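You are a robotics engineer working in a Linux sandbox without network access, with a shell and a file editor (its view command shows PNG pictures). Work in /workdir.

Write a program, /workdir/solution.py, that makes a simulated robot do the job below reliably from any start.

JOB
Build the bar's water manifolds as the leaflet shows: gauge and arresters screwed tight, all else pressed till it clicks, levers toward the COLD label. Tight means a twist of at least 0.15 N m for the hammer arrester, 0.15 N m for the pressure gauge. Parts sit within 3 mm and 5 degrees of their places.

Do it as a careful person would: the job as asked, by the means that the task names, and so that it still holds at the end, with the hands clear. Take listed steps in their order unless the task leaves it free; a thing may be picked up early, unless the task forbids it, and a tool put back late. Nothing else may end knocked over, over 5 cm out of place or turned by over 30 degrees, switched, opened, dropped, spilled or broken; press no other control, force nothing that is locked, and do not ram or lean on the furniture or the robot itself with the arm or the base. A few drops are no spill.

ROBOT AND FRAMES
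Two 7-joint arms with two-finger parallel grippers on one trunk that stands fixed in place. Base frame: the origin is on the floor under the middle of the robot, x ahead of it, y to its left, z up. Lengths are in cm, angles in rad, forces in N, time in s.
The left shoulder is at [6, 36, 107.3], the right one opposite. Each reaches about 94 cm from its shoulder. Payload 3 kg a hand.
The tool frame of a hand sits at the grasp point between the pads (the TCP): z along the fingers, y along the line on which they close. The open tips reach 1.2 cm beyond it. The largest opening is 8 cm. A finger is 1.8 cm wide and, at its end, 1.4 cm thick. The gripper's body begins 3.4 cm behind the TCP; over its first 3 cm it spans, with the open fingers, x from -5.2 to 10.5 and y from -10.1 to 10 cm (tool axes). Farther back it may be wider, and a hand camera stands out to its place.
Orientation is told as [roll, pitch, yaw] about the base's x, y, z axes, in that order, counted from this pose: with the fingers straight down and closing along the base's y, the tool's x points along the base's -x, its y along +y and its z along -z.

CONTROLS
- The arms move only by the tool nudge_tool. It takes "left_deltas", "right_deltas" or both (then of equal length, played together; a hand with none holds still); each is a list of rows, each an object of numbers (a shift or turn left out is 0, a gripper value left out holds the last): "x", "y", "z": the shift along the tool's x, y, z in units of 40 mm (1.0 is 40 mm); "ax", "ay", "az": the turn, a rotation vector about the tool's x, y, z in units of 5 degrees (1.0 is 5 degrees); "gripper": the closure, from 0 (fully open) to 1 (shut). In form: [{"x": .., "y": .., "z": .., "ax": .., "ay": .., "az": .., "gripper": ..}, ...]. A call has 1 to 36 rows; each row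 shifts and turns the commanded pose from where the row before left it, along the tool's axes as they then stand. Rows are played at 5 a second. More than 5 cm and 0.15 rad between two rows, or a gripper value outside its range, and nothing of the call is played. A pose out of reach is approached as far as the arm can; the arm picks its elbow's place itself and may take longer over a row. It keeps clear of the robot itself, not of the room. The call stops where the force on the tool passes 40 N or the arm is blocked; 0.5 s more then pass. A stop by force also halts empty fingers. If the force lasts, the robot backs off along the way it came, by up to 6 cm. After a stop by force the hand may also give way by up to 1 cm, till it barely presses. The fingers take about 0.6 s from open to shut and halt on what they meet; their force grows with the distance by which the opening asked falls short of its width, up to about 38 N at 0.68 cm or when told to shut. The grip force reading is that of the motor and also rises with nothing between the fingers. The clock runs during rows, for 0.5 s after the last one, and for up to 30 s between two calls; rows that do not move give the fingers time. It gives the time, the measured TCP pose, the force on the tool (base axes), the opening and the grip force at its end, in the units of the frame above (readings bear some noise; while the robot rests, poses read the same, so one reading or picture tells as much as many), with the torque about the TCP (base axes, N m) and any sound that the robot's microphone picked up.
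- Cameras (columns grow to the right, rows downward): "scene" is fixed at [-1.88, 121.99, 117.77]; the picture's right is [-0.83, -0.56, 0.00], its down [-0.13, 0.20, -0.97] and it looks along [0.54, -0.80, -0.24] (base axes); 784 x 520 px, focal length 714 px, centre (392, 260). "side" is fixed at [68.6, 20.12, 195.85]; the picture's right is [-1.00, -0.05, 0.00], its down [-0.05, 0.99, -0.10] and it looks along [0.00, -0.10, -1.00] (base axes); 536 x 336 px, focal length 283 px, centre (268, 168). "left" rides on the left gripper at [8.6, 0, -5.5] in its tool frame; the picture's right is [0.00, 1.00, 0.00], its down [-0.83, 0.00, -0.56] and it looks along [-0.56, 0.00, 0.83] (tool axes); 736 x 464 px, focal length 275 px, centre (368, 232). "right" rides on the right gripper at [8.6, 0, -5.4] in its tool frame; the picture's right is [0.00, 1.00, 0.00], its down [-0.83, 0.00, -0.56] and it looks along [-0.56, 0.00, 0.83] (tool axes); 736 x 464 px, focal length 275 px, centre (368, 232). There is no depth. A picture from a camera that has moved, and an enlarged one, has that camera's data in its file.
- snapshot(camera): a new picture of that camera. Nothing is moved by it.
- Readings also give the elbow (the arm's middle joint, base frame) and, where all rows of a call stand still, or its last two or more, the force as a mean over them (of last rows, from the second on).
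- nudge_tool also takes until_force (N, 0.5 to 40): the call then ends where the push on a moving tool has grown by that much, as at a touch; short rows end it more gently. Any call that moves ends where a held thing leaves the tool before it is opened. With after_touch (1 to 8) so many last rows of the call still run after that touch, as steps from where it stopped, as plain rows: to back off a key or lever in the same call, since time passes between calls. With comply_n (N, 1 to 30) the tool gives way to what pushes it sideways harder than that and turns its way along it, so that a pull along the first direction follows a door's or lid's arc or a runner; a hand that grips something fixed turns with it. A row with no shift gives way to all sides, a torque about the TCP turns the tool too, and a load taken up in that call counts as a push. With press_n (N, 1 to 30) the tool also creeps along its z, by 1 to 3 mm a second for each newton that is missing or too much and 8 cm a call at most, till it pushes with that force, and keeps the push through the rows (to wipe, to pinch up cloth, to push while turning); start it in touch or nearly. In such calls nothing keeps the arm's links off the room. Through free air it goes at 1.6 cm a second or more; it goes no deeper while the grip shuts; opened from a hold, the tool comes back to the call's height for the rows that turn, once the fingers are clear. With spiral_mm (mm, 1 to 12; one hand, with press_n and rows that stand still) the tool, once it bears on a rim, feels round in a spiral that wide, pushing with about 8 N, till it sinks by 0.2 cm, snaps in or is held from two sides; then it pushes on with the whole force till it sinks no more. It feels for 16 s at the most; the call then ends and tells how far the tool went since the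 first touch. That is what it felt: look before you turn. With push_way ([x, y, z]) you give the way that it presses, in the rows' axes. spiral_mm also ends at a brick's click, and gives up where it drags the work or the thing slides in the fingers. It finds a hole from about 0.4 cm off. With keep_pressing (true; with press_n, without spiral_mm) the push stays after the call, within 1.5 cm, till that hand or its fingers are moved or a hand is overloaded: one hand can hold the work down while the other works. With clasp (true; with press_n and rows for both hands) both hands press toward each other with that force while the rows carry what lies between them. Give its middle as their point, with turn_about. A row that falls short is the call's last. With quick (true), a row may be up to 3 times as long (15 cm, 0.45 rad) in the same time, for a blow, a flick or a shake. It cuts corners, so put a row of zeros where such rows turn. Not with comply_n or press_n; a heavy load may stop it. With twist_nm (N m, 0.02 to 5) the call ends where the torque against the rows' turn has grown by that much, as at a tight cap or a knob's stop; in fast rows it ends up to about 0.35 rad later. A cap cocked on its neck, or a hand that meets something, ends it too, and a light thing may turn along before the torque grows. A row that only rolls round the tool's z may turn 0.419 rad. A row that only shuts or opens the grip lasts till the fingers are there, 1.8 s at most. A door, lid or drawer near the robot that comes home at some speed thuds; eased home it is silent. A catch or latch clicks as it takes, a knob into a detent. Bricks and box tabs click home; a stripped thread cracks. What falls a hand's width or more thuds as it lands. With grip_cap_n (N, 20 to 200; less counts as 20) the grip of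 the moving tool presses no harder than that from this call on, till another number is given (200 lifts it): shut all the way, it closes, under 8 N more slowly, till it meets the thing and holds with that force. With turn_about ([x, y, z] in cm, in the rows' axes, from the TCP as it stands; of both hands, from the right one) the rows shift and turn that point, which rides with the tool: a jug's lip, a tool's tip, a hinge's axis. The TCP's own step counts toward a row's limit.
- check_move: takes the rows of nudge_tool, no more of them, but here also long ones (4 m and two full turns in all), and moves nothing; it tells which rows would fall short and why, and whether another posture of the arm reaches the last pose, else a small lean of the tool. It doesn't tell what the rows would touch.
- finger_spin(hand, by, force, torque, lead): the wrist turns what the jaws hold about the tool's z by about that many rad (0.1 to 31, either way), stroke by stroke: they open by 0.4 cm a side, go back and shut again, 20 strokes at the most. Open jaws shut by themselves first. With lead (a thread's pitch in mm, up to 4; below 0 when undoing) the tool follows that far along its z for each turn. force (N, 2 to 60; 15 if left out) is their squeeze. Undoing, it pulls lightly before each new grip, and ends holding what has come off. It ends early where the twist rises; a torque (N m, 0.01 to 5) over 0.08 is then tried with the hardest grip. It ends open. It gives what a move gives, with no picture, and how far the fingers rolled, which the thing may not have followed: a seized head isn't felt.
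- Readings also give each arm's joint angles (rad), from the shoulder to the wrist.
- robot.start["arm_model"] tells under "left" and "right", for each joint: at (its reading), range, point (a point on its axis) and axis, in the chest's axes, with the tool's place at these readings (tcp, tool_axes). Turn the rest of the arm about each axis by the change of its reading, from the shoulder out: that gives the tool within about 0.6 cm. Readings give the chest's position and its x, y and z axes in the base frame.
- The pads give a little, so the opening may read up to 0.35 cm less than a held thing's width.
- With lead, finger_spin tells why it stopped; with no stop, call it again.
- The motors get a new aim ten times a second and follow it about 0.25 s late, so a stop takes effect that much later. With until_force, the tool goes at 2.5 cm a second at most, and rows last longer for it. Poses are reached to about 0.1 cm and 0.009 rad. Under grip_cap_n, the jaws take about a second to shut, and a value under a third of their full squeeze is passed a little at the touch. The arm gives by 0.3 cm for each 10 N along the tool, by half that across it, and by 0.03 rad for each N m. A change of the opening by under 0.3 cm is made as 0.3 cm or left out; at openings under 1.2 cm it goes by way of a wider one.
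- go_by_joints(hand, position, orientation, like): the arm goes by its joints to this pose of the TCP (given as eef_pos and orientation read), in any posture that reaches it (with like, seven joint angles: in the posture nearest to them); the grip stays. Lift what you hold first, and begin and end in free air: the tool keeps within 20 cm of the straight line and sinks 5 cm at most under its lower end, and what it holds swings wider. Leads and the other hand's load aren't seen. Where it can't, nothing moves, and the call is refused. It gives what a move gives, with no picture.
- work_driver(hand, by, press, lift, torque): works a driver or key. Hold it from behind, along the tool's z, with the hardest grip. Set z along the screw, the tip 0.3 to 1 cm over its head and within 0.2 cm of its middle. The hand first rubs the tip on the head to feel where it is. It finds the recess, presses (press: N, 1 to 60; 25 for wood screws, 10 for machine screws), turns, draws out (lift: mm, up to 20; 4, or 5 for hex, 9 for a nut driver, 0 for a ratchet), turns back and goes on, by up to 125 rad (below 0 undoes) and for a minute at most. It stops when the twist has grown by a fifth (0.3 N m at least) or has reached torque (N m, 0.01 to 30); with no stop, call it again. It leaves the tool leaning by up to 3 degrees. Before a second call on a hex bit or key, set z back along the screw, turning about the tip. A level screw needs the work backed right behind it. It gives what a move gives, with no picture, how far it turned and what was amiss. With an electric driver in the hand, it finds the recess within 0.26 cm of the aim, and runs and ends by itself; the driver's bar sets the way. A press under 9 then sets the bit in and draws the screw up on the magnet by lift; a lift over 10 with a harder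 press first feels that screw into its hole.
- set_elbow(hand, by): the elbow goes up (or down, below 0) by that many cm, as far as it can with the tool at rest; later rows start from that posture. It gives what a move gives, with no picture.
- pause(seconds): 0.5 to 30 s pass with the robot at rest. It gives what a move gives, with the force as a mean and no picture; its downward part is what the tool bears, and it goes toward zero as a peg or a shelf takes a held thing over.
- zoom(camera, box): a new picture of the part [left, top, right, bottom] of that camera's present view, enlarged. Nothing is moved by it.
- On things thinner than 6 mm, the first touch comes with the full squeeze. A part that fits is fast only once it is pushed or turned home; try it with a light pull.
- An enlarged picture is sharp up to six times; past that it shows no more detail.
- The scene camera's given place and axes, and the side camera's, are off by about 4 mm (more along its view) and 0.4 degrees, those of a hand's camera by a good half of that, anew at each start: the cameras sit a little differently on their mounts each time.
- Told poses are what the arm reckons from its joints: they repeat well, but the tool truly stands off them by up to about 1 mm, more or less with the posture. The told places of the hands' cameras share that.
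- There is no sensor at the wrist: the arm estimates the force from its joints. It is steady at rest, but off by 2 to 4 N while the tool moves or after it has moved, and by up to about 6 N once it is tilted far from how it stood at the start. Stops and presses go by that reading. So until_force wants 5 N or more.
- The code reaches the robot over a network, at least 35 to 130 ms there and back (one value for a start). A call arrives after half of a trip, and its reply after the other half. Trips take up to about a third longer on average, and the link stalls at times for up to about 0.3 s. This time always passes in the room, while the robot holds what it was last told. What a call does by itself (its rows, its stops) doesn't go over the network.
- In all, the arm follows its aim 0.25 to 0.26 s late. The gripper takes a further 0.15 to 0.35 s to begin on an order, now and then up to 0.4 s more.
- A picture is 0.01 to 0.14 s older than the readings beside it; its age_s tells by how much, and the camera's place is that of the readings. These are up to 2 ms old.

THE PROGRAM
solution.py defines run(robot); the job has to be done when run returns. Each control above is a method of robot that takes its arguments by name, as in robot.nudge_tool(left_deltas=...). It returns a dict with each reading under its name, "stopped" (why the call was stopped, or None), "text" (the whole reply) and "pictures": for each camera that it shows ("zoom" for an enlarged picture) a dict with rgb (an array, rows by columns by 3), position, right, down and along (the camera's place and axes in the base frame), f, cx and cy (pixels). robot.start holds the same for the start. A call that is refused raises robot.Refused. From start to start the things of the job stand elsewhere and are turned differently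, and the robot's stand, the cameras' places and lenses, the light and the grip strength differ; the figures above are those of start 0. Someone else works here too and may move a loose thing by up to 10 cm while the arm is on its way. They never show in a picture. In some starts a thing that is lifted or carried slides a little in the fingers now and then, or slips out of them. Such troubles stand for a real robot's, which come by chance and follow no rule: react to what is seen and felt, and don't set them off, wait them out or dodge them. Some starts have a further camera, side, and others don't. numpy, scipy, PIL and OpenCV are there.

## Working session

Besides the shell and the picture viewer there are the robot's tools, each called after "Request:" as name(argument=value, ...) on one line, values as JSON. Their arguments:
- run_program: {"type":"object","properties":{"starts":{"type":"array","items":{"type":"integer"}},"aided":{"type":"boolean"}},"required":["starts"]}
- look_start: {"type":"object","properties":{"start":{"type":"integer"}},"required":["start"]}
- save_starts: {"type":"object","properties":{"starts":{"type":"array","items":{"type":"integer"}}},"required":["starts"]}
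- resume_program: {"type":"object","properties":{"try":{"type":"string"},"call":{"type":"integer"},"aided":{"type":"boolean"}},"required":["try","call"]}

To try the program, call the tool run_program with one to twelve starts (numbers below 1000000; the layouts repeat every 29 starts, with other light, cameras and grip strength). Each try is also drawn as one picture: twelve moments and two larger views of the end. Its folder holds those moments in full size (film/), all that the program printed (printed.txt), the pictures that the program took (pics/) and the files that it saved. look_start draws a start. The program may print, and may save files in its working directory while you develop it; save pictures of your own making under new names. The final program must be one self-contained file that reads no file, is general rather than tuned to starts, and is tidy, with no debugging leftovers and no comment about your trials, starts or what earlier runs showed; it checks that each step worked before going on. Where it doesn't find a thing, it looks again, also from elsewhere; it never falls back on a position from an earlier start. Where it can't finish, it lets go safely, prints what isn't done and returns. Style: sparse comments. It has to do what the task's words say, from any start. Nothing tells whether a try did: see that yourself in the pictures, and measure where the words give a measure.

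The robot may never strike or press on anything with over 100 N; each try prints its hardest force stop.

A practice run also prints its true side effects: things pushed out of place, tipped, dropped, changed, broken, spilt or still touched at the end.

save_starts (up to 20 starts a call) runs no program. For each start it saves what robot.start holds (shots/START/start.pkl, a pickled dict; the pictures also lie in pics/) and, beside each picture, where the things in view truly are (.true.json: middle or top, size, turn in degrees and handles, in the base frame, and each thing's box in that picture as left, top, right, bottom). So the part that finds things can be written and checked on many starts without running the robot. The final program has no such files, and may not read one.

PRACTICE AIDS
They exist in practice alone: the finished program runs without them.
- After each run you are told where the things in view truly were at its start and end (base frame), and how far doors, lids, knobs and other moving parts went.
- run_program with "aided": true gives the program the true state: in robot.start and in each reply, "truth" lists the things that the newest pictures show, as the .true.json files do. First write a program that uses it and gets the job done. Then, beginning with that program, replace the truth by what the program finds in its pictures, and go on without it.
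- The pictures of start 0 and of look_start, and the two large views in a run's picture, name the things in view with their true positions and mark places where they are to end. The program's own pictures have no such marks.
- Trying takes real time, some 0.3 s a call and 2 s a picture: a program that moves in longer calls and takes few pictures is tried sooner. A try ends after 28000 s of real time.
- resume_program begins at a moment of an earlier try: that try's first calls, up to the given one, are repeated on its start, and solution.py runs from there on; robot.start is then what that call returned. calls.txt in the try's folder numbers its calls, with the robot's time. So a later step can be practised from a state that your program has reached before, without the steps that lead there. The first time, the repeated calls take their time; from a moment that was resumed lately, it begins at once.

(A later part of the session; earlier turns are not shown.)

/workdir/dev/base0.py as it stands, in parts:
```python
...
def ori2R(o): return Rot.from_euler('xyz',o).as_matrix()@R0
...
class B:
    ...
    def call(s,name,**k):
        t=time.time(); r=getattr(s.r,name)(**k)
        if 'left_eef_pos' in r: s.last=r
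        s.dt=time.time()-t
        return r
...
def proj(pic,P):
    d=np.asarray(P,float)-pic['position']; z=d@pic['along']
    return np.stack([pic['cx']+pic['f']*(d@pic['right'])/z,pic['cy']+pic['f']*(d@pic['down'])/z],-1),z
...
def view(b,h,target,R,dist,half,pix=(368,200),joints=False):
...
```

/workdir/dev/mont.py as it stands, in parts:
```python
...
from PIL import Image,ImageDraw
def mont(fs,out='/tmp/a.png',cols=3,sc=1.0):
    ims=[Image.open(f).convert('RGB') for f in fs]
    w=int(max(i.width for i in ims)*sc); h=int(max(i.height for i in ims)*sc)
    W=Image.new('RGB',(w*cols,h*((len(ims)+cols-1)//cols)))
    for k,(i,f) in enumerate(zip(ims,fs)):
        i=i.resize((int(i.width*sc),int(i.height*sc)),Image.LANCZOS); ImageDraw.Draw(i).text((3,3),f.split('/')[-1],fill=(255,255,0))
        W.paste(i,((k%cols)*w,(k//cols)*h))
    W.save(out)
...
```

```bash
cd /workdir; cat > /tmp/h.py <<'E'
import pickle,sys,cv2
sys.path.insert(0,'dev')
from base0 import *
log=pickle.load(open('runs/006_start0/log.pkl','rb'))
def ortho(pic,st,ax,ur,zr,S):
    p=np.array(st['left_eef_pos']);R=ori2R(st['left_orientation'])
    u=np.arange(ur[0],ur[1],1/S); z=np.arange(zr[0],zr[1],1/S)
    U,Z=np.meshgrid(u,z); P=p+U[...,None]*R[:,ax]+Z[...,None]*R[:,2]
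    uv,_=proj(pic,P); uv=uv.astype(np.float32)-.5
    im=cv2.remap(pic['rgb'],uv[...,0],uv[...,1],cv2.INTER_LINEAR)
    st_=1 if S>30 else 2
    ov=im.copy()
    for a in range(ur[0],ur[1],st_):
        x=int((a-ur[0])*S); cv2.line(ov,(x,0),(x,im.shape[0]),(0,255,0) if a else (255,0,0),1); cv2.putText(im,str(a),(x+1,12),0,.4,(255,255,0))
    for a in range(zr[0],zr[1],st_):
        y=int((a-zr[0])*S); cv2.line(ov,(0,y),(im.shape[1],y),(0,255,0) if a else (255,0,0),1); cv2.putText(im,str(a),(1,y-1),0,.4,(255,255,0))
    return cv2.addWeighted(im,.75,ov,.25,0)
a=[ortho(*log[i],ax,(-12,12),(-13,3),40) for i,ax in [(0,1),(3,1),(6,0),(9,0)]]
cv2.imwrite('/tmp/a.png',np.vstack([np.hstack(a[:2]),np.hstack(a[2:])])[...,::-1])
a=[ortho(*log[i],ax,(-16,16),(-34,4),15) for i,ax in [(4,1),(7,0),(10,0),(13,1)]]
cv2.imwrite('/tmp/b.png',np.hstack(a)[...,::-1])
E
python3 /tmp/h.py
```

```text
(no output)
```

View /tmp/a.png

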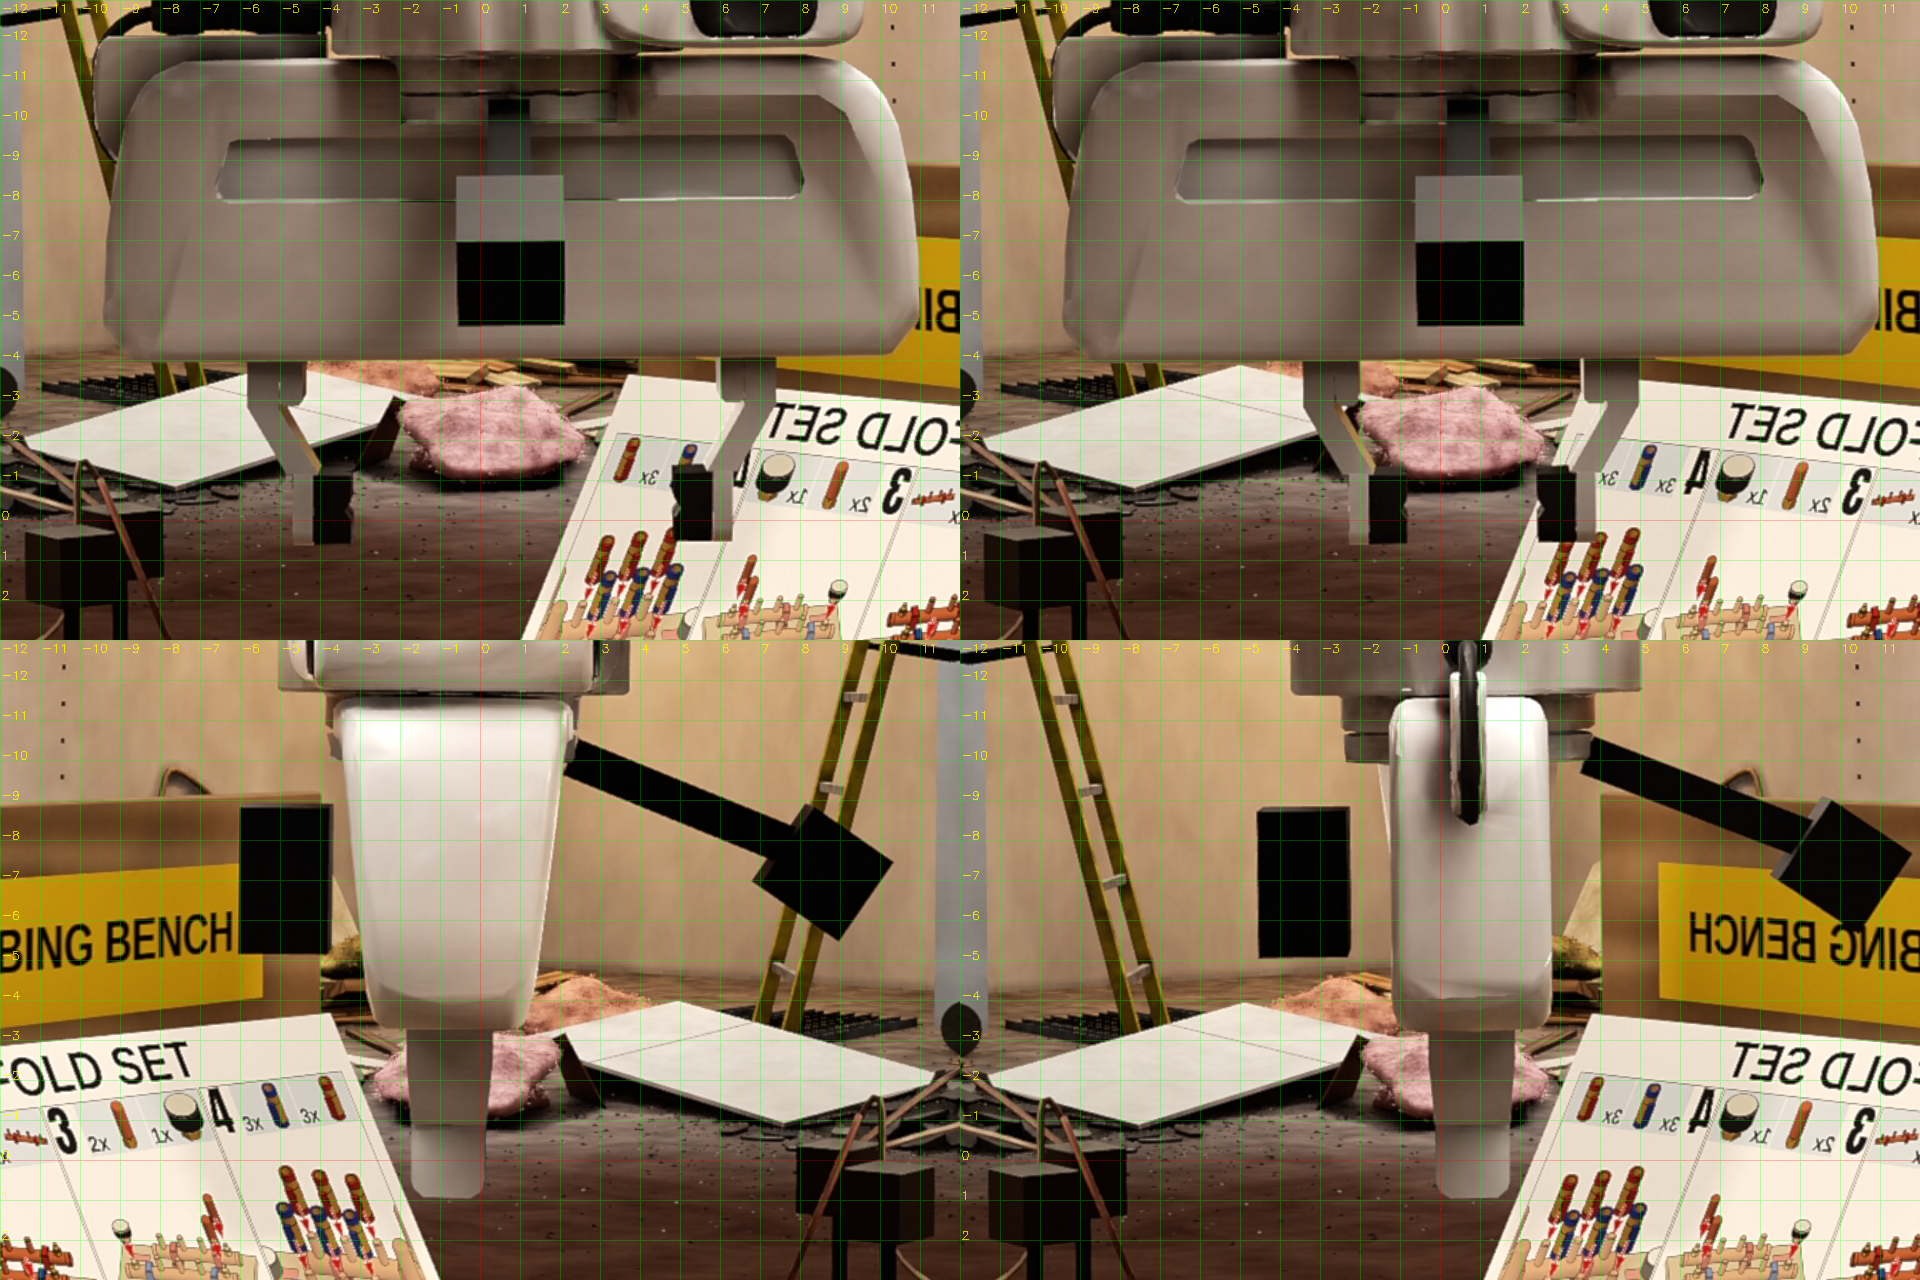

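View /tmp/b.png

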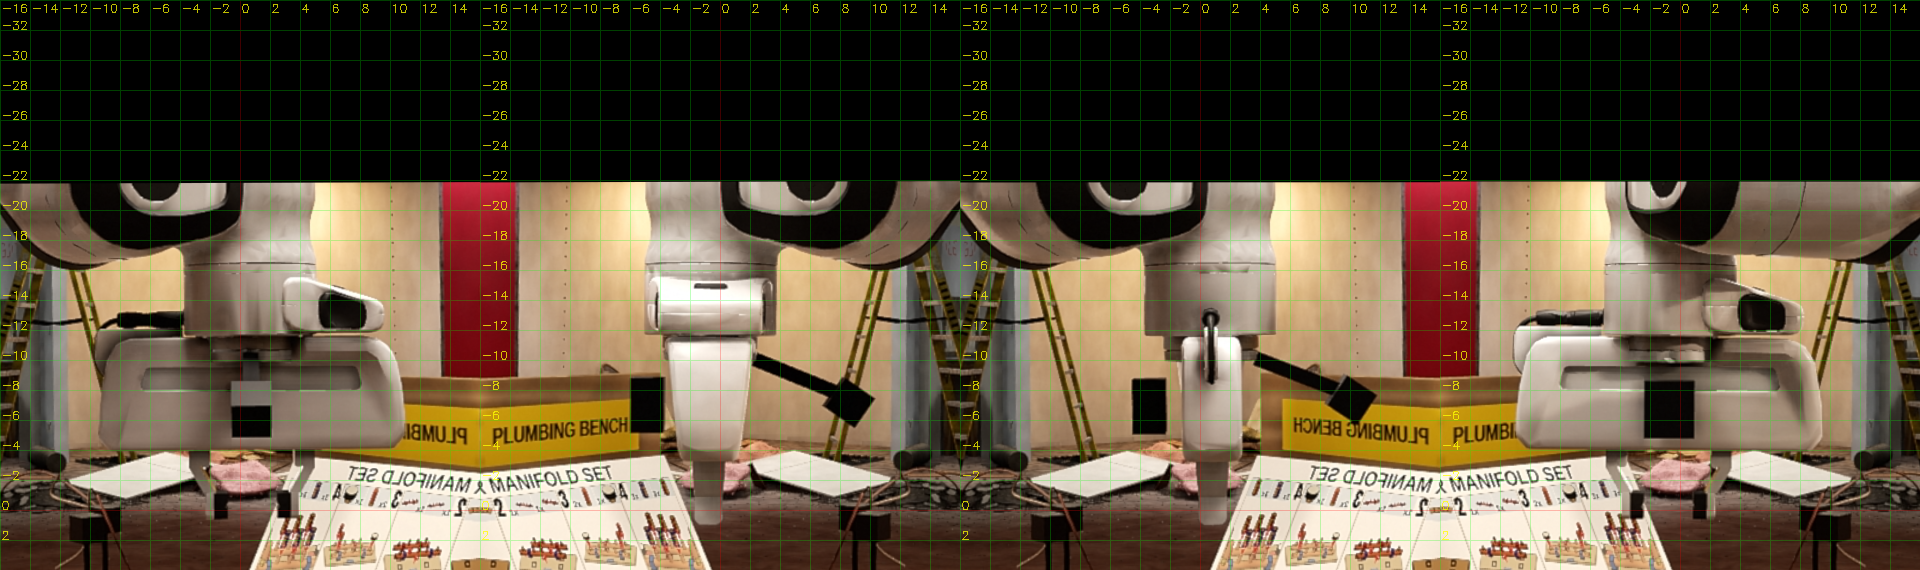

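```bash
cd /workdir; cat > /tmp/o.py <<'E'
import sys,json,cv2,glob
sys.path.insert(0,'/workdir/dev')
import numpy as np
from PIL import Image
def load(f):
    j=json.load(open(f[:-4]+'.json')); p={k:np.array(v) if isinstance(v,list) else v for k,v in j.items()}
    p['rgb']=np.array(Image.open(f).convert('RGB')); return p
if __name__=='__main__':
    for f in ['003','035','042','070','098']:
        p=load(f'/workdir/runs/005_start0/pics/{f}_zoom.png'); print({k:v for k,v in p.items() if k!='rgb'})
    ims=[]
    for f in ['runs/005_start0/pics/039_zoom.png','runs/005_start0/pics/098_zoom.png','shots/2/pics/000_left.png','shots/17/pics/000_left.png']:
        p=load(f); L=np.log(cv2.GaussianBlur(p['rgb'].astype(np.float32),(0,0),0.8)+10)
        c1=L[...,0]-L[...,1]; c2=L[...,1]-L[...,2]
        ims.append(np.hstack([p['rgb']]+[cv2.applyColorMap(np.clip((c+1)*85,0,255).astype(np.uint8),cv2.COLORMAP_TURBO)[...,::-1] for c in (c1,c2)]))
    Image.fromarray(np.vstack(ims)).resize((1766,1484)).save('/tmp/a.png')
E
cp /tmp/o.py dev/pic.py; python3 /tmp/o.py
```

```text
{'position': array([64.18, 43.44, 97.06]), 'right': array([ 0.0023,  1.    , -0.0029]), 'down': array([ 0.9872, -0.0018,  0.1594]), 'along': array([ 0.1594, -0.0032, -0.9872]), 'f': 1272.2, 'cx': 370.3, 'cy': 375.5, 'age_s': 0.015}
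{'position': array([ 60.54,   9.  , 105.2 ]), 'right': array([-0.0032,  1.    ,  0.0029]), 'down': array([0.9862, 0.0027, 0.1656]), 'along': array([ 0.1656,  0.0034, -0.9862]), 'f': 584.6, 'cx': 368.0, 'cy': 302.2, 'age_s': 0.019}
{'position': array([45.54, 19.98, 94.24]), 'right': array([ 7.0e-04,  1.0e+00, -3.1e-03]), 'down': array([0.6541, 0.0019, 0.7564]), 'along': array([ 0.7564, -0.0026, -0.6541]), 'f': 1272.2, 'cx': 365.7, 'cy': 380.1, 'age_s': 0.035}
{'position': array([ 61.57, -17.53,  99.3 ]), 'right': array([-0.0014,  1.    ,  0.0015]), 'down': array([0.987 , 0.0011, 0.1607]), 'along': array([ 0.1607,  0.0018, -0.987 ]), 'f': 1385.4, 'cx': 363.0, 'cy': 398.4, 'age_s': 0.03}
{'position': array([ 52.87, -27.95,  99.12]), 'right': array([-3.0e-04,  1.0e+00, -2.7e-03]), 'down': array([0.581 , 0.0024, 0.8139]), 'along': array([ 0.8139, -0.0013, -0.581 ]), 'f': 857.1, 'cx': 368.0, 'cy': 334.9, 'age_s': 0.041}
```

View /tmp/a.png

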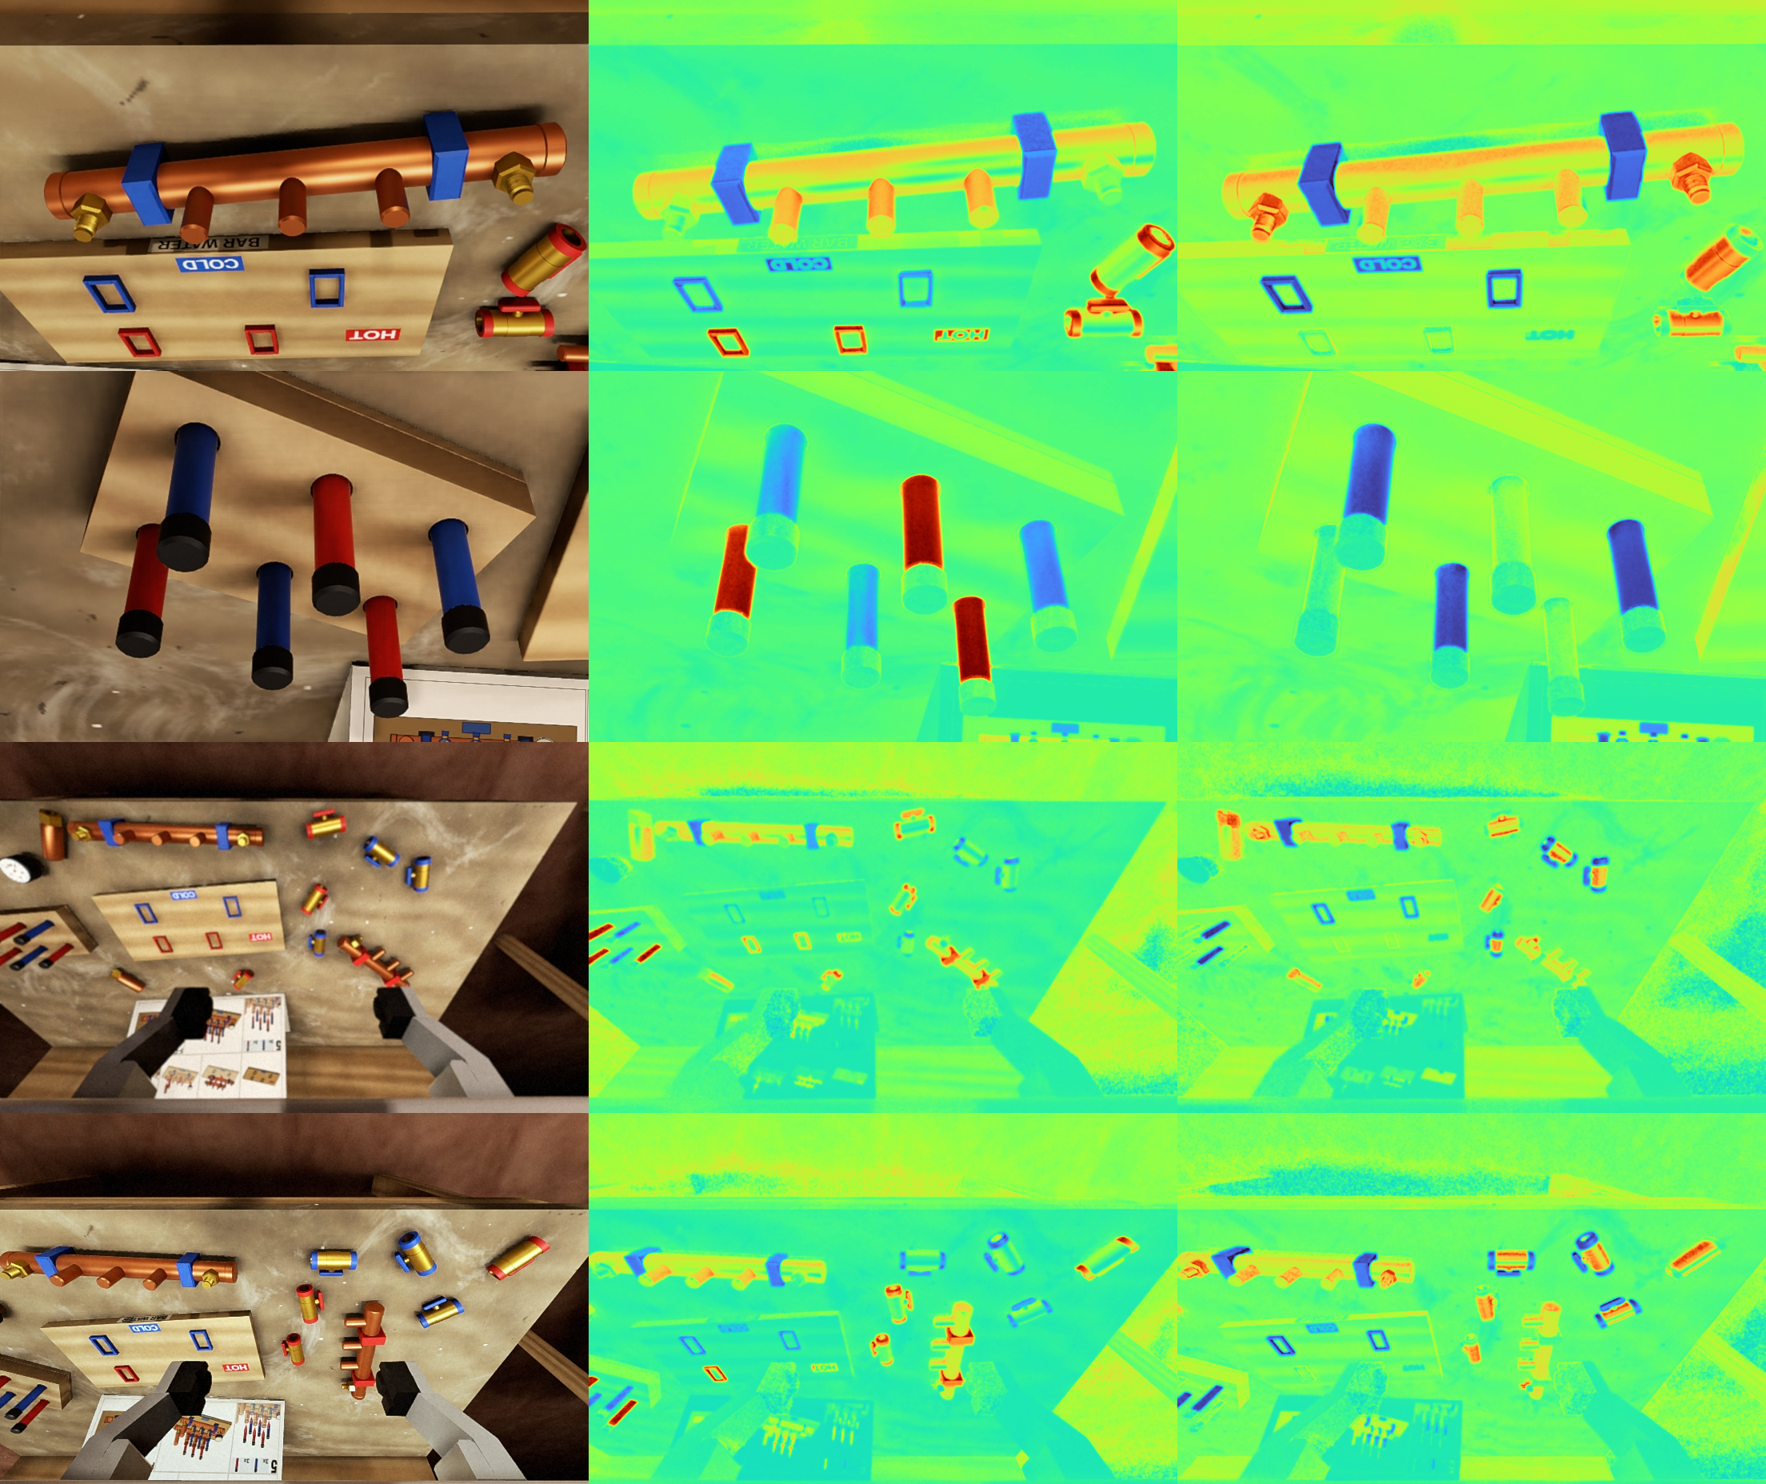

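```bash
mkdir -p /workdir/src; cd /workdir; cat > src/a_geo.py <<'E'
import cv2
import numpy as np
from scipy import ndimage
from scipy.spatial.transform import Rotation

X, Y, Z = np.eye(3)
DOWN = np.diag([-1.0, 1.0, -1.0])
DEG = np.pi / 180


def unit(v):
    return v / np.linalg.norm(v, axis=-1, keepdims=True)


def rot(v):
    return cv2.Rodrigues(np.asarray(v, float))[0]


def rotvec(R):
    return Rotation.from_matrix(R).as_rotvec()


def pose(p=(0, 0, 0), R=None):
    T = np.eye(4)
    T[:3, 3] = p
    if R is not None:
        T[:3, :3] = R
    return T


def turn(v):
    return pose(R=rot(v))


def flat(x, y, z, yaw):
    return pose((x, y, z), rot(Z * yaw))


def inv(T):
    return pose(-T[:3, :3].T @ T[:3, 3], T[:3, :3].T)


def apply(T, P):
    return np.asarray(P, float) @ T[:3, :3].T + T[:3, 3]


def shifted(T, v):
    return pose(T[:3, 3] + v, T[:3, :3])


def nudged(T, x):
    """T shifted by x[:3] and turned about its own origin by x[3:], both in the parent's axes."""
    return pose(T[:3, 3] + x[:3], rot(x[3:6]) @ T[:3, :3])


def gap(A, B):
    return np.linalg.norm(A[:3, 3] - B[:3, 3]), np.linalg.norm(rotvec(A[:3, :3].T @ B[:3, :3]))


def between(A, B, s):
    return nudged(A, s * np.r_[B[:3, 3] - A[:3, 3], rotvec(B[:3, :3] @ A[:3, :3].T)])


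def wrap(a):
    return (a + np.pi) % (2 * np.pi) - np.pi


def heading(v):
    return np.arctan2(v[1], v[0])


class Solid:
    """A convex solid lofted through rings of points."""

    def __init__(self, rings, paint, at=np.eye(4)):
        rings = apply(at, np.array(rings, float))
        m, k = rings.shape[:2]
        self.paint, self.v = paint, rings.reshape(-1, 3)
        self.centre = self.v.mean(0)
        self.radius = np.linalg.norm(self.v - self.centre, axis=1).max()
        i, j = np.divmod(np.arange((m - 1) * k), k)
        nxt = i * k + (j + 1) % k
        corners = np.vstack([np.c_[i * k + j, nxt, nxt + k], [0, k // 3, 2 * k // 3],
                             np.array([0, k // 3, 2 * k // 3]) + (m - 1) * k])
        a, b, c = self.v[corners.T]
        n = unit(np.cross(b - a, c - a))
        self.n = n * np.sign(((a - self.centre) * n).sum(1))[:, None]
        self.d = (self.n * a).sum(1)
        along = np.c_[i * k + j, i * k + j + k, i * k + j, i * k + (j - 1) % k]
        i, j = np.divmod(np.arange(m * k), k)
        sides = (m - 1) * k
        around = np.c_[i * k + j, i * k + (j + 1) % k, np.where(i == 0, sides, (i - 1) * k + j),
                       np.where(i == m - 1, sides + 1, i * k + j)]
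        self.edges = np.vstack([along, around])
        self.sharp = np.r_[np.full(len(along), k <= 8), np.ones(len(around), bool)]

    def hit(self, origin, rays):
        out = np.full(len(rays), np.inf)
        to = self.centre - origin
        near = np.flatnonzero(to @ to - (rays @ to) ** 2 < self.radius ** 2)
        if len(near):
            slope = rays[near] @ self.n.T
            t = (self.d - self.n @ origin) / np.where(slope == 0, 1e-12, slope)
            enter = np.where(slope < 0, t, -np.inf).max(1)
            leave = np.where(slope >= 0, t, np.inf).min(1)
            out[near] = np.where((enter < leave) & (enter > 0), enter, np.inf)
        return out


def lathe(profile, paint, at=np.eye(4), sides=32):
    a = np.arange(sides) * 2 * np.pi / sides
    return Solid([np.c_[r * np.cos(a), r * np.sin(a), np.full(sides, z)] for r, z in profile], paint, at)


def block(profile, paint, at=np.eye(4)):
    return Solid([[(x, y, z), (-x, y, z), (-x, -y, z), (x, -y, z)] for x, y, z in profile], paint, at)


def box(lo, hi, paint):
    (x, y, z), mid = (np.array(hi) - lo) / 2, (np.array(hi) + lo) / 2
    return block([(x, y, -z), (x, y, z)], paint, pose(mid))
E
cat > src/c_fit.py <<'E'
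WOOD, COPPER, BRASS, RED, BLUE, BLACK, WHITE, HIDDEN = range(8)
# log(R/G), log(G/B) and log brightness of each paint
TINT = np.array([[0.22, 0.32, 0], [0.7, 0.7, 0], [0.27, 1.05, 0], [1.35, 0.15, 0], [-0.55, -0.8, 0],
                 [0.1, 0.1, -1.5], [0.04, 0.08, 0.7], [0, 0, 0]])


class View:
    """A picture with its camera's pose (x right, y down, z along)."""

    def __init__(self, picture, T):
        self.T, self.f = T, picture["f"]
        self.c = np.array([picture["cx"], picture["cy"]]) - 0.5
        self.rgb = cv2.GaussianBlur(np.asarray(picture["rgb"], np.float32), (0, 0), 0.7)
        self.size = np.array(self.rgb.shape[1::-1])
        log = np.log(self.rgb + 10)
        self.tint = np.dstack([log[..., 0] - log[..., 1], log[..., 1] - log[..., 2], np.log(self.rgb.max(2) + 10)])
        self.hiders = []

    def project(self, P, T=None):
        T = self.T if T is None else T
        Q = (P - T[:3, 3]) @ T[:3, :3]
        depth = np.maximum(Q[..., 2], 1e-3)
        return self.c + self.f * Q[..., :2] / depth[..., None], depth

    def rays(self, uv):
        return unit(np.c_[(uv - self.c) / self.f, np.ones(len(uv))]) @ self.T[:3, :3].T

    def inside(self, uv, margin=0):
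        return ((uv >= margin) & (uv < self.size - 1 - margin)).all(-1)


def sample(image, uv):
    uv = np.asarray(uv, np.float32)
    return cv2.remap(image, uv[..., 0], uv[..., 1], cv2.INTER_LINEAR, borderMode=cv2.BORDER_REPLICATE)


def cast(scene, origin, rays):
    """Distance and paint of the first solid on each ray; scene is a list of (solids, pose)."""
    depth, paint = np.full(len(rays), np.inf), np.full(len(rays), WOOD)
    for solids, T in scene:
        o, local = (origin - T[:3, 3]) @ T[:3, :3], rays @ T[:3, :3]
        for solid in solids:
            t = solid.hit(o, local)
            closer = t < depth
            depth[closer], paint[closer] = t[closer], solid.paint
    return depth, paint


def outline(solids, T, view, others=(), spacing=5.0):
    """Points on the visible borders between paints: (point, normal in the picture, paint behind, paint ahead)."""
    eye = apply(inv(T), view.T[:3, 3])
    ends, tags = [], []
    for si, s in enumerate(solids):
        if s.paint != HIDDEN:
            front = s.n @ eye > s.d
            a, b = front[s.edges[:, 2]], front[s.edges[:, 3]]
            ee = s.edges[(a != b) | (s.sharp & a & b), :2]
            ends.append(s.v[ee])
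            tags.append(np.c_[np.full(len(ee), si), ee])
    ends, tags = np.vstack(ends), np.vstack(tags)
    uv, depth = view.project(apply(T, ends))
    length = np.linalg.norm(uv[:, 1] - uv[:, 0], axis=1) * (depth.min(1) > 1)
    total = np.r_[0, np.cumsum(np.minimum(length, 2500))]
    at = np.arange(spacing / 2, total[-1], spacing)
    i = np.searchsorted(total, at, "right") - 1
    s = ((at - total[i]) / (total[i + 1] - total[i]))[:, None]
    P = ends[i, 0] * (1 - s) + ends[i, 1] * s
    normal = unit(uv[i, 1] - uv[i, 0])[:, ::-1] * [1, -1]
    px, depth = view.project(apply(T, P))
    keep = view.inside(px, 4)
    outline.tags = np.c_[tags[i], s][keep]
    P, normal, px, depth = P[keep], normal[keep], px[keep], depth[keep]
    step = normal * np.maximum(0.6, 0.03 * view.f / depth)[:, None]
    scene = [(solids, T), *others, *view.hiders]
    reach, paint = cast(scene, view.T[:3, 3], view.rays(np.vstack([px - step, px + step, px])))
    reach, paint = reach.reshape(3, -1), paint.reshape(3, -1)
    own = np.linalg.norm(apply(T, P) - view.T[:3, 3], axis=1)
    keep = (paint[0] != paint[1]) & (paint[:2].max(0) != HIDDEN) & (reach[2] > own - 0.02) & (reach.min(0) > own - 0.4)
    outline.tags = outline.tags[keep]
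    return P[keep], normal[keep], paint[0, keep], paint[1, keep]


def match(solids, T, view, reach, others=()):
    """Seeks each outline point's border in the picture, up to reach cm away."""
    P, normal, behind, ahead = outline(solids, T, view, others)
    if not len(P):
        return P, normal, np.zeros((0, 2)), np.zeros(0)
    px, depth = view.project(apply(T, P))
    span = int(np.clip(reach * view.f / np.median(depth), 2, 80))
    k = int(np.clip(0.06 * view.f / np.median(depth), 2, 4))
    t = np.arange(-span - k - 1, span + k + 2)
    line = px[:, None] + t[:, None] * normal[:, None]
    change = TINT[behind] - TINT[ahead]
    change[:, :2] *= np.where(change[:, 2:] == 0, 1, 1.5)
    profile = np.einsum("ntc,nc->nt", sample(view.tint, line), change) / (change ** 2).sum(1)[:, None]
    kernel = np.r_[np.ones(k), 0, -np.ones(k)] / k
    drop = ndimage.correlate1d(profile, kernel, axis=1, mode="nearest")
    score = np.where(np.abs(t) <= span, np.minimum(drop, 0.6 + 0.2 * drop) * (1 - 0.35 * (t / span) ** 2), -9)
    best, n = score.argmax(1), np.arange(len(P))
    strength = np.clip((drop[n, best] - 0.1) / 0.3, 0, 1)
    strength *= drop[n, best] >= np.maximum(drop[n, best - 1], drop[n, best + 1]) - 0.02
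    rgb = sample(view.rgb, line)
    contrast = unit(rgb[n, best - 2] - rgb[n, best + 2] + 1e-3)
    around = best[:, None] + np.arange(-2, 3)
    slope = np.einsum("ntc,nc->nt", rgb[n[:, None], around - 1] - rgb[n[:, None], around + 1], contrast)
    slope = np.maximum(slope - 0.4 * slope.max(1, keepdims=True), 0) + 1e-6
    offset = (slope * t[around]).sum(1) / slope.sum(1)
    return P, normal, px + offset[:, None] * normal, strength


def misfit(found, T, view, camera=None):
    """How far (cm) each matched border lies off the model's."""
    P, normal, target, _ = found
    px, depth = view.project(apply(T, P), camera)
    return ((px - target) * normal).sum(1) * depth / view.f


def solve(residual, weight, x, sigma, scale, rounds=4):
    """Robust least squares with a Gaussian prior (sigma) about zero."""
    for _ in range(rounds):
        r = residual(x)
        J = np.array([(residual(x + d) - r) / 1e-4 for d in np.eye(len(x)) * 1e-4]).T
        w = weight / (1 + (r / scale) ** 2) ** 2
        x = x - np.linalg.solve(J.T @ (w[:, None] * J) + np.diag(sigma ** -2.0), J.T @ (w * r) + x / sigma ** 2)
    return x


def weights(found):
    return np.concatenate([f[3] * min(1, 60 / (len(f[3]) + 1)) / 0.03 ** 2 for f in found])


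def fit(solids, T0, views, sigma, reach=0.8, others=(), move=nudged):
    """Fits a pose to the pictures. Gives the pose, the share of the outline found there, and its point count."""
    x, sigma = np.zeros(len(sigma)), np.array(sigma, float)
    for r in [r for r in (2.0, 1.2, 0.8, 0.5) if r <= reach] + [0.3, 0.15, 0.15]:
        found = [match(solids, move(T0, x), v, r, others) for v in views]
        w = weights(found)
        if len(w) < 8:
            return T0, 0.0, 0

        def residual(x):
            T = move(T0, x)
            return np.concatenate([misfit(f, T, v) for f, v in zip(found, views)])

        x = solve(residual, w, x, sigma, r * 0.6)
    strength = np.concatenate([f[3] for f in found])
    return move(T0, x), float(np.mean(np.minimum(1, 2 * strength) * (np.abs(residual(x)) < 0.1))), len(w)
E
cat > dev/shape.py <<'E'
exec(open('/workdir/src/a_geo.py').read()); exec(open('/workdir/src/c_fit.py').read())
import sys; sys.path.insert(0,'/workdir/dev')
from pic import load
def camT(p): 
    R=np.c_[p['right'],p['down'],p['along']]; u,_,vt=np.linalg.svd(R); return pose(p['position'],u@vt)
def V(run,n):
    p=load(f'/workdir/runs/{run}/pics/{n}.png'); v=View(p,camT(p)); v.told=v.T.copy(); v.name=n; return v
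AX=turn(Y*np.pi/2)
def valve(p,c=BLUE):
    h=p['h'];cl=p['cl']
    return [lathe([(p['rm'],-p['hm']),(p['rm'],p['hm'])],BRASS),lathe([(p['re'],-h+cl),(p['re'],h-cl)],BRASS),
      lathe([(p['rc'],h-cl),(p['rc'],h)],c),lathe([(p['rc'],-h),(p['rc'],-h+cl)],c),
      lathe([(p['rs'],1.0),(p['rs'],p['l0'])],BRASS,turn(-X*np.pi/2),16),
      block([(p['lw']-.1,p['ll']-.1,p['l0']),(p['lw'],p['ll'],p['l0']+.15),(p['lw'],p['ll'],p['l1']-.15),(p['lw']-.1,p['ll']-.1,p['l1'])],c,turn(-X*np.pi/2)),
      lathe([(p['rb'],-h-.005),(p['rb'],h+.005)],HIDDEN)]
VALVE=dict(h=3.05,cl=.8,rm=1.25,hm=1.0,re=1.2,rc=1.25,rs=.45,l0=1.8,l1=2.55,lw=.5,ll=1.6,rb=.85)
def manifold(p,c=BLUE):
    zc=p['zc'];S=[lathe([(p['r'],p['x0']+.5),(p['r'],p['x1']-.5)],COPPER,pose((0,0,zc))@AX)]
    S+=[lathe([(p['rc']-.25,p['x0']),(p['rc'],p['x0']+.25),(p['rc'],p['x0']+1.2)],COPPER,pose((0,0,zc))@AX),lathe([(p['rc'],p['x1']-1.2),(p['rc'],p['x1']-.25),(p['rc']-.25,p['x1'])],COPPER,pose((0,0,zc))@AX)]
    for k in('c0','c1'): S.append(block([(p['ct'],p['cw'],0),(p['ct'],p['cw'],p['ch']-.2),(p['ct']-.2,p['cw']-.2,p['ch'])],c,pose((p[k],0,0))))
    for k in('o0','o1','o2'): S.append(lathe([(p['ro'],zc),(p['ro'],p['ho']-.15),(p['ro']-.12,p['ho'])],COPPER,pose((p[k],0,0))))
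    for k in('n0','n1'):
        if k in p:
            S.append(lathe([(p['rh'],p['hb']),(p['rh'],p['hh']-.15),(p['rh']-.15,p['hh'])],BRASS,pose((p[k],0,0))@turn(Z*np.pi/2),6))
            S.append(lathe([(p['rn'],p['hh']),(p['rn'],p['hn']-.4),(p['rn']-.12,p['hn'])],BRASS,pose((p[k],0,0))))
    return S
COLD=dict(zc=2.2,r=1.4,x0=-15,x1=15,rc=1.5,c0=-8.5,c1=8,ct=.9,cw=1.8,ch=4.1,o0=-5.5,o1=0,o2=5.5,ro=.8,ho=6.6,n0=-12,n1=12,rh=1.2,hb=3.0,hh=4.5,rn=.6,hn=6.0)
def arrester(p):
    return [lathe([(p['rh'],0),(p['rh'],p['hh'])],BRASS,sides=6),lathe([(p['rn'],p['hh']),(p['r'],p['h1']),(p['r'],p['h']-.6),(p['r']-.15,p['h']-.2),(p['r']-.5,p['h'])],COPPER),lathe([(.7,-.005),(.7,1)],HIDDEN)]
ARR=dict(rh=1.385,hh=1.6,rn=.9,r=1.3,h1=2.4,h=8.2)
def gauge(p):
    return [lathe([(p['rh'],0),(p['rh'],p['h0'])],HIDDEN,sides=6),lathe([(p['r']-.2,p['h0']),(p['r'],p['h0']+.2),(p['r'],p['h']-.2),(p['r']-.15,p['h'])],BLACK),lathe([(p['rd'],p['h']-.1),(p['rd'],p['h']+.02)],WHITE)]
GAU=dict(rh=1.385,h0=1.8,r=2.2,h=4.2,rd=2.0)
def stub(p,c):
    return [lathe([(p['r'],0),(p['r'],p['h0'])],c),lathe([(p['rc'],p['h0']),(p['rc'],p['h']-.2),(p['rc']-.2,p['h'])],BLACK)]
STUB=dict(r=.8,h0=7.2,rc=.9,h=8.4)
def board(p):
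    S=[box((-18,-8.5,0),(18,8.5,p['h']),WOOD)]
    for c,x,y in((BLUE,p['b0'],p['by']),(BLUE,p['b1'],p['by']),(RED,p['r0'],p['ry']),(RED,p['r1'],p['ry'])):
        a,b,w=p['a'],p['b'],p['w']
        for sx in(-1,1):
            S.append(block([(w/2,b,p['h']),(w/2,b,p['t']-.12),(w/2-.12,b-.12,p['t'])],c,pose((x+sx*(a-w/2),y,0))))
            S.append(block([(a,w/2,p['h']),(a,w/2,p['t']-.12),(a-.12,w/2-.12,p['t'])],c,pose((x,y+sx*(b-w/2),0))))
    for c,k in((BLUE,'c'),(RED,'h')):
        S.append(block([(p[k+'w'],p[k+'d'],p['h']),(p[k+'w'],p[k+'d'],p['h']+.03)],c,pose((p[k+'x'],p[k+'y'],0))))
    return S
BOARD=dict(h=2.0,t=2.5,b0=-8.5,b1=8,by=-4,r0=-2.75,r1=8,ry=4,a=1.35,b=2.25,w=.4,cx=0,cy=-7.3,cw=2.3,cd=.8,hx=-13,hy=4,hw=2.3,hd=1)
def draw(v,scene,found=None):
    im=np.clip(v.rgb,0,255).astype(np.uint8).copy()
    for s,T in scene:
        P,n,a,b=outline(s,T,v,[o for o in scene if o[0] is not s],spacing=3)
        for u in v.project(apply(T,P))[0]: cv2.circle(im,(int(u[0]*16),int(u[1]*16)),10,(0,255,0),-1,cv2.LINE_AA,4)
    cv2.putText(im,getattr(v,'name',''),(3,12),0,.4,(255,255,0))
    return im
def show(ims,out='/tmp/a.png',cols=3,sc=1):
    h=max(i.shape[0] for i in ims); w=max(i.shape[1] for i in ims)
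    ims=[np.pad(i,((0,h-i.shape[0]),(0,w-i.shape[1]),(0,0))) for i in ims]
    ims+=[ims[0]*0]*(-len(ims)%cols)
    im=np.vstack([np.hstack(ims[i:i+cols]) for i in range(0,len(ims),cols)])
    cv2.imwrite(out,cv2.resize(im,None,fx=sc,fy=sc,interpolation=cv2.INTER_AREA)[...,::-1])
def joint(objs,reaches=(1.2,.8,.5,.3,.2,.15,.1,.1),cam=None,camsig=(.3,.3,.3,.005,.005,.005),vs=(.03,.0008),shapesig=.5):
    """objs: list of dict(build,p,free,T,sig,views)"""
    views=list({id(v):v for o in objs for v in o['views']}.values())
    sig=list(camsig)+[vs[0]]*0; 
    for v in views: v.i=len(sig); sig+=[vs[0]]*3+[vs[1]]*3
    shared={}
    for o in objs:
        o['i']=len(sig); sig+=list(o['sig'])
        if id(o['p']) not in shared: shared[id(o['p'])]=len(sig); sig+=[shapesig]*len(o['free'])
        o['j']=shared[id(o['p'])]
    sig=np.array(sig,float); x=np.zeros(len(sig)); cam=np.eye(4) if cam is None else cam
    def cT(v,x): return nudged(v.told@cam@pose(x[:3],rot(x[3:6])),x[v.i:v.i+6])
    def par(o,x): q=dict(o['p']); q.update({k:q[k]+x[o['j']+n] for n,k in enumerate(o['free'])}); return q
    def oT(o,x): return nudged(o['T'],x[o['i']:o['i']+6])
    cache={}
    def sol(o,x):
        q=par(o,x); key=(id(o),tuple(q.values()))
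        if key not in cache: cache[key]=o['build'](q)
        return cache[key]
    for n,r in enumerate(reaches):
        F=[]
        for o in objs:
            for v in o['views']:
                v.T=cT(v,x); f=match(sol(o,x),oT(o,x),v,r,[(sol(q,x),oT(q,x)) for q in objs if q is not o]); F.append((o,v,f,outline.tags.copy()))
        def res(x):
            out=[]
            for o,v,f,tg in F:
                S=sol(o,x); off=np.r_[0,np.cumsum([len(s.v) for s in S])]; VV=np.vstack([s.v for s in S]); b=off[tg[:,0].astype(int)]
                P=VV[b+tg[:,1].astype(int)]*(1-tg[:,3:])+VV[b+tg[:,2].astype(int)]*tg[:,3:]
                out.append(misfit((P,)+f[1:],oT(o,x),v,cT(v,x)))
            return np.concatenate(out)
        w=np.concatenate([f[2][3] for f in F])/.03**2
        x=solve(res,w,x,sig,r*.5,2); cache.clear()
    R=res(x); print('rms',np.sqrt(np.mean(np.minimum(R[w>0]**2,.01))),'inl',np.mean((np.abs(R)<.05)&(w>0)),'cam',x[:3].round(3),np.degrees(x[3:6]).round(3))
    for v in views: v.T=cT(v,x)
    print('view dev',np.std([x[v.i:v.i+6] for v in views],0).round(4))
    sc=[]
    for o in objs:
        q=par(o,x); T=oT(o,x); print({k:round(float(q[k]),3) for k in o['free']}); print('  T',T[:3,3].round(3),np.degrees(Rotation.from_matrix(T[:3,:3]).as_euler('xyz')).round(2)); sc.append((o['build'](q),T)); o['Tfit']=T; o['pfit']=q
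    return views,sc,cam@pose(x[:3],rot(x[3:6]))
E
cat > /tmp/s1.py <<'E'
exec(open('/workdir/dev/shape.py').read())
r='005_start0'
vv=[V(r,f'{n:03d}_zoom') for n in (3,6,10,13,17,20,23,27)]
T=flat(65.3,44.0,75.25,np.radians(172))@turn(Y*np.pi/2)@turn(-Z*np.radians(16))
print(T)
mv=[V(r,f'{n:03d}_zoom') for n in (32,35,39,42,45,49)]
bv=[V(r,f'{n:03d}_zoom') for n in (52,55,59)]+[mv[0],mv[1],mv[2]]
objs=[dict(build=valve,p=VALVE,free=[k for k in VALVE if k not in('hm','rb')],T=T,sig=[1,1,.02,.2,.2,.2],views=vv),
 dict(build=manifold,p=COLD,free=[k for k in COLD if k not in('x0',)],T=flat(61.9,9.1,74,np.radians(-83)),sig=[1,1,.001,1e-5,1e-5,.1],views=mv),
 dict(build=board,p=BOARD,free=[k for k in BOARD if k not in('h',)],T=flat(78.4,3.1,74,np.radians(-87)),sig=[.03,.03,.001,1e-5,1e-5,.02],views=bv)]
views,sc,cam=joint(objs)
show([draw(v,sc) for v in views[1:3]+views[8:]],cols=3,sc=.9)
E
time python3 /tmp/s1.py
```

```text
[[ 3.83613055e-02 -1.33781771e-01 -9.90268069e-01  6.53000000e+01]
 [ 2.72954872e-01 -9.51906763e-01  1.39173101e-01  4.40000000e+01]
 [-9.61261696e-01 -2.75637356e-01  6.12323400e-17  7.52500000e+01]
 [ 0.00000000e+00  0.00000000e+00  0.00000000e+00  1.00000000e+00]]
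rms 0.015346692235803691 inl 0.7742983367983368 cam [0.194 0.032 0.245] [ 0.003 -0.025 -0.071]
view dev [0.02   0.0117 0.0193 0.0002 0.0004 0.0002]
{'h': 3.066, 'cl': 0.811, 'rm': 1.243, 're': 1.205, 'rc': 1.268, 'rs': 0.465, 'l0': 1.794, 'l1': 2.475, 'lw': 0.501, 'll': 1.715}
  T [65.301 43.957 75.259] [-90.03  76.43  82.04]
{'zc': 2.314, 'r': 1.421, 'x1': 15.18, 'rc': 1.514, 'c0': -8.729, 'c1': 8.855, 'ct': 0.898, 'cw': 1.801, 'ch': 4.011, 'o0': -5.427, 'o1': 0.063, 'o2': 5.558, 'ro': 0.786, 'ho': 6.733, 'n0': -12.129, 'n1': 12.255, 'rh': 1.098, 'hb': 3.468, 'hh': 4.699, 'rn': 0.602, 'hn': 6.02}
  T [61.765  9.122 74.   ] [ -0.    -0.   -82.92]
{'t': 2.66, 'b0': -8.762, 'b1': 8.79, 'by': -4.153, 'r0': -2.732, 'r1': 8.785, 'ry': 3.818, 'a': 1.356, 'b': 2.255, 'w': 0.403, 'cx': 0.011, 'cy': -7.391, 'cw': 2.481, 'cd': 0.886, 'hx': -12.941, 'hy': 3.815, 'hw': 2.479, 'hd': 1.081}
  T [78.398  3.095 74.   ] [  0.     0.   -87.19]
real	0m11.221s
user	0m12.436s
sys	0m0.466s
```

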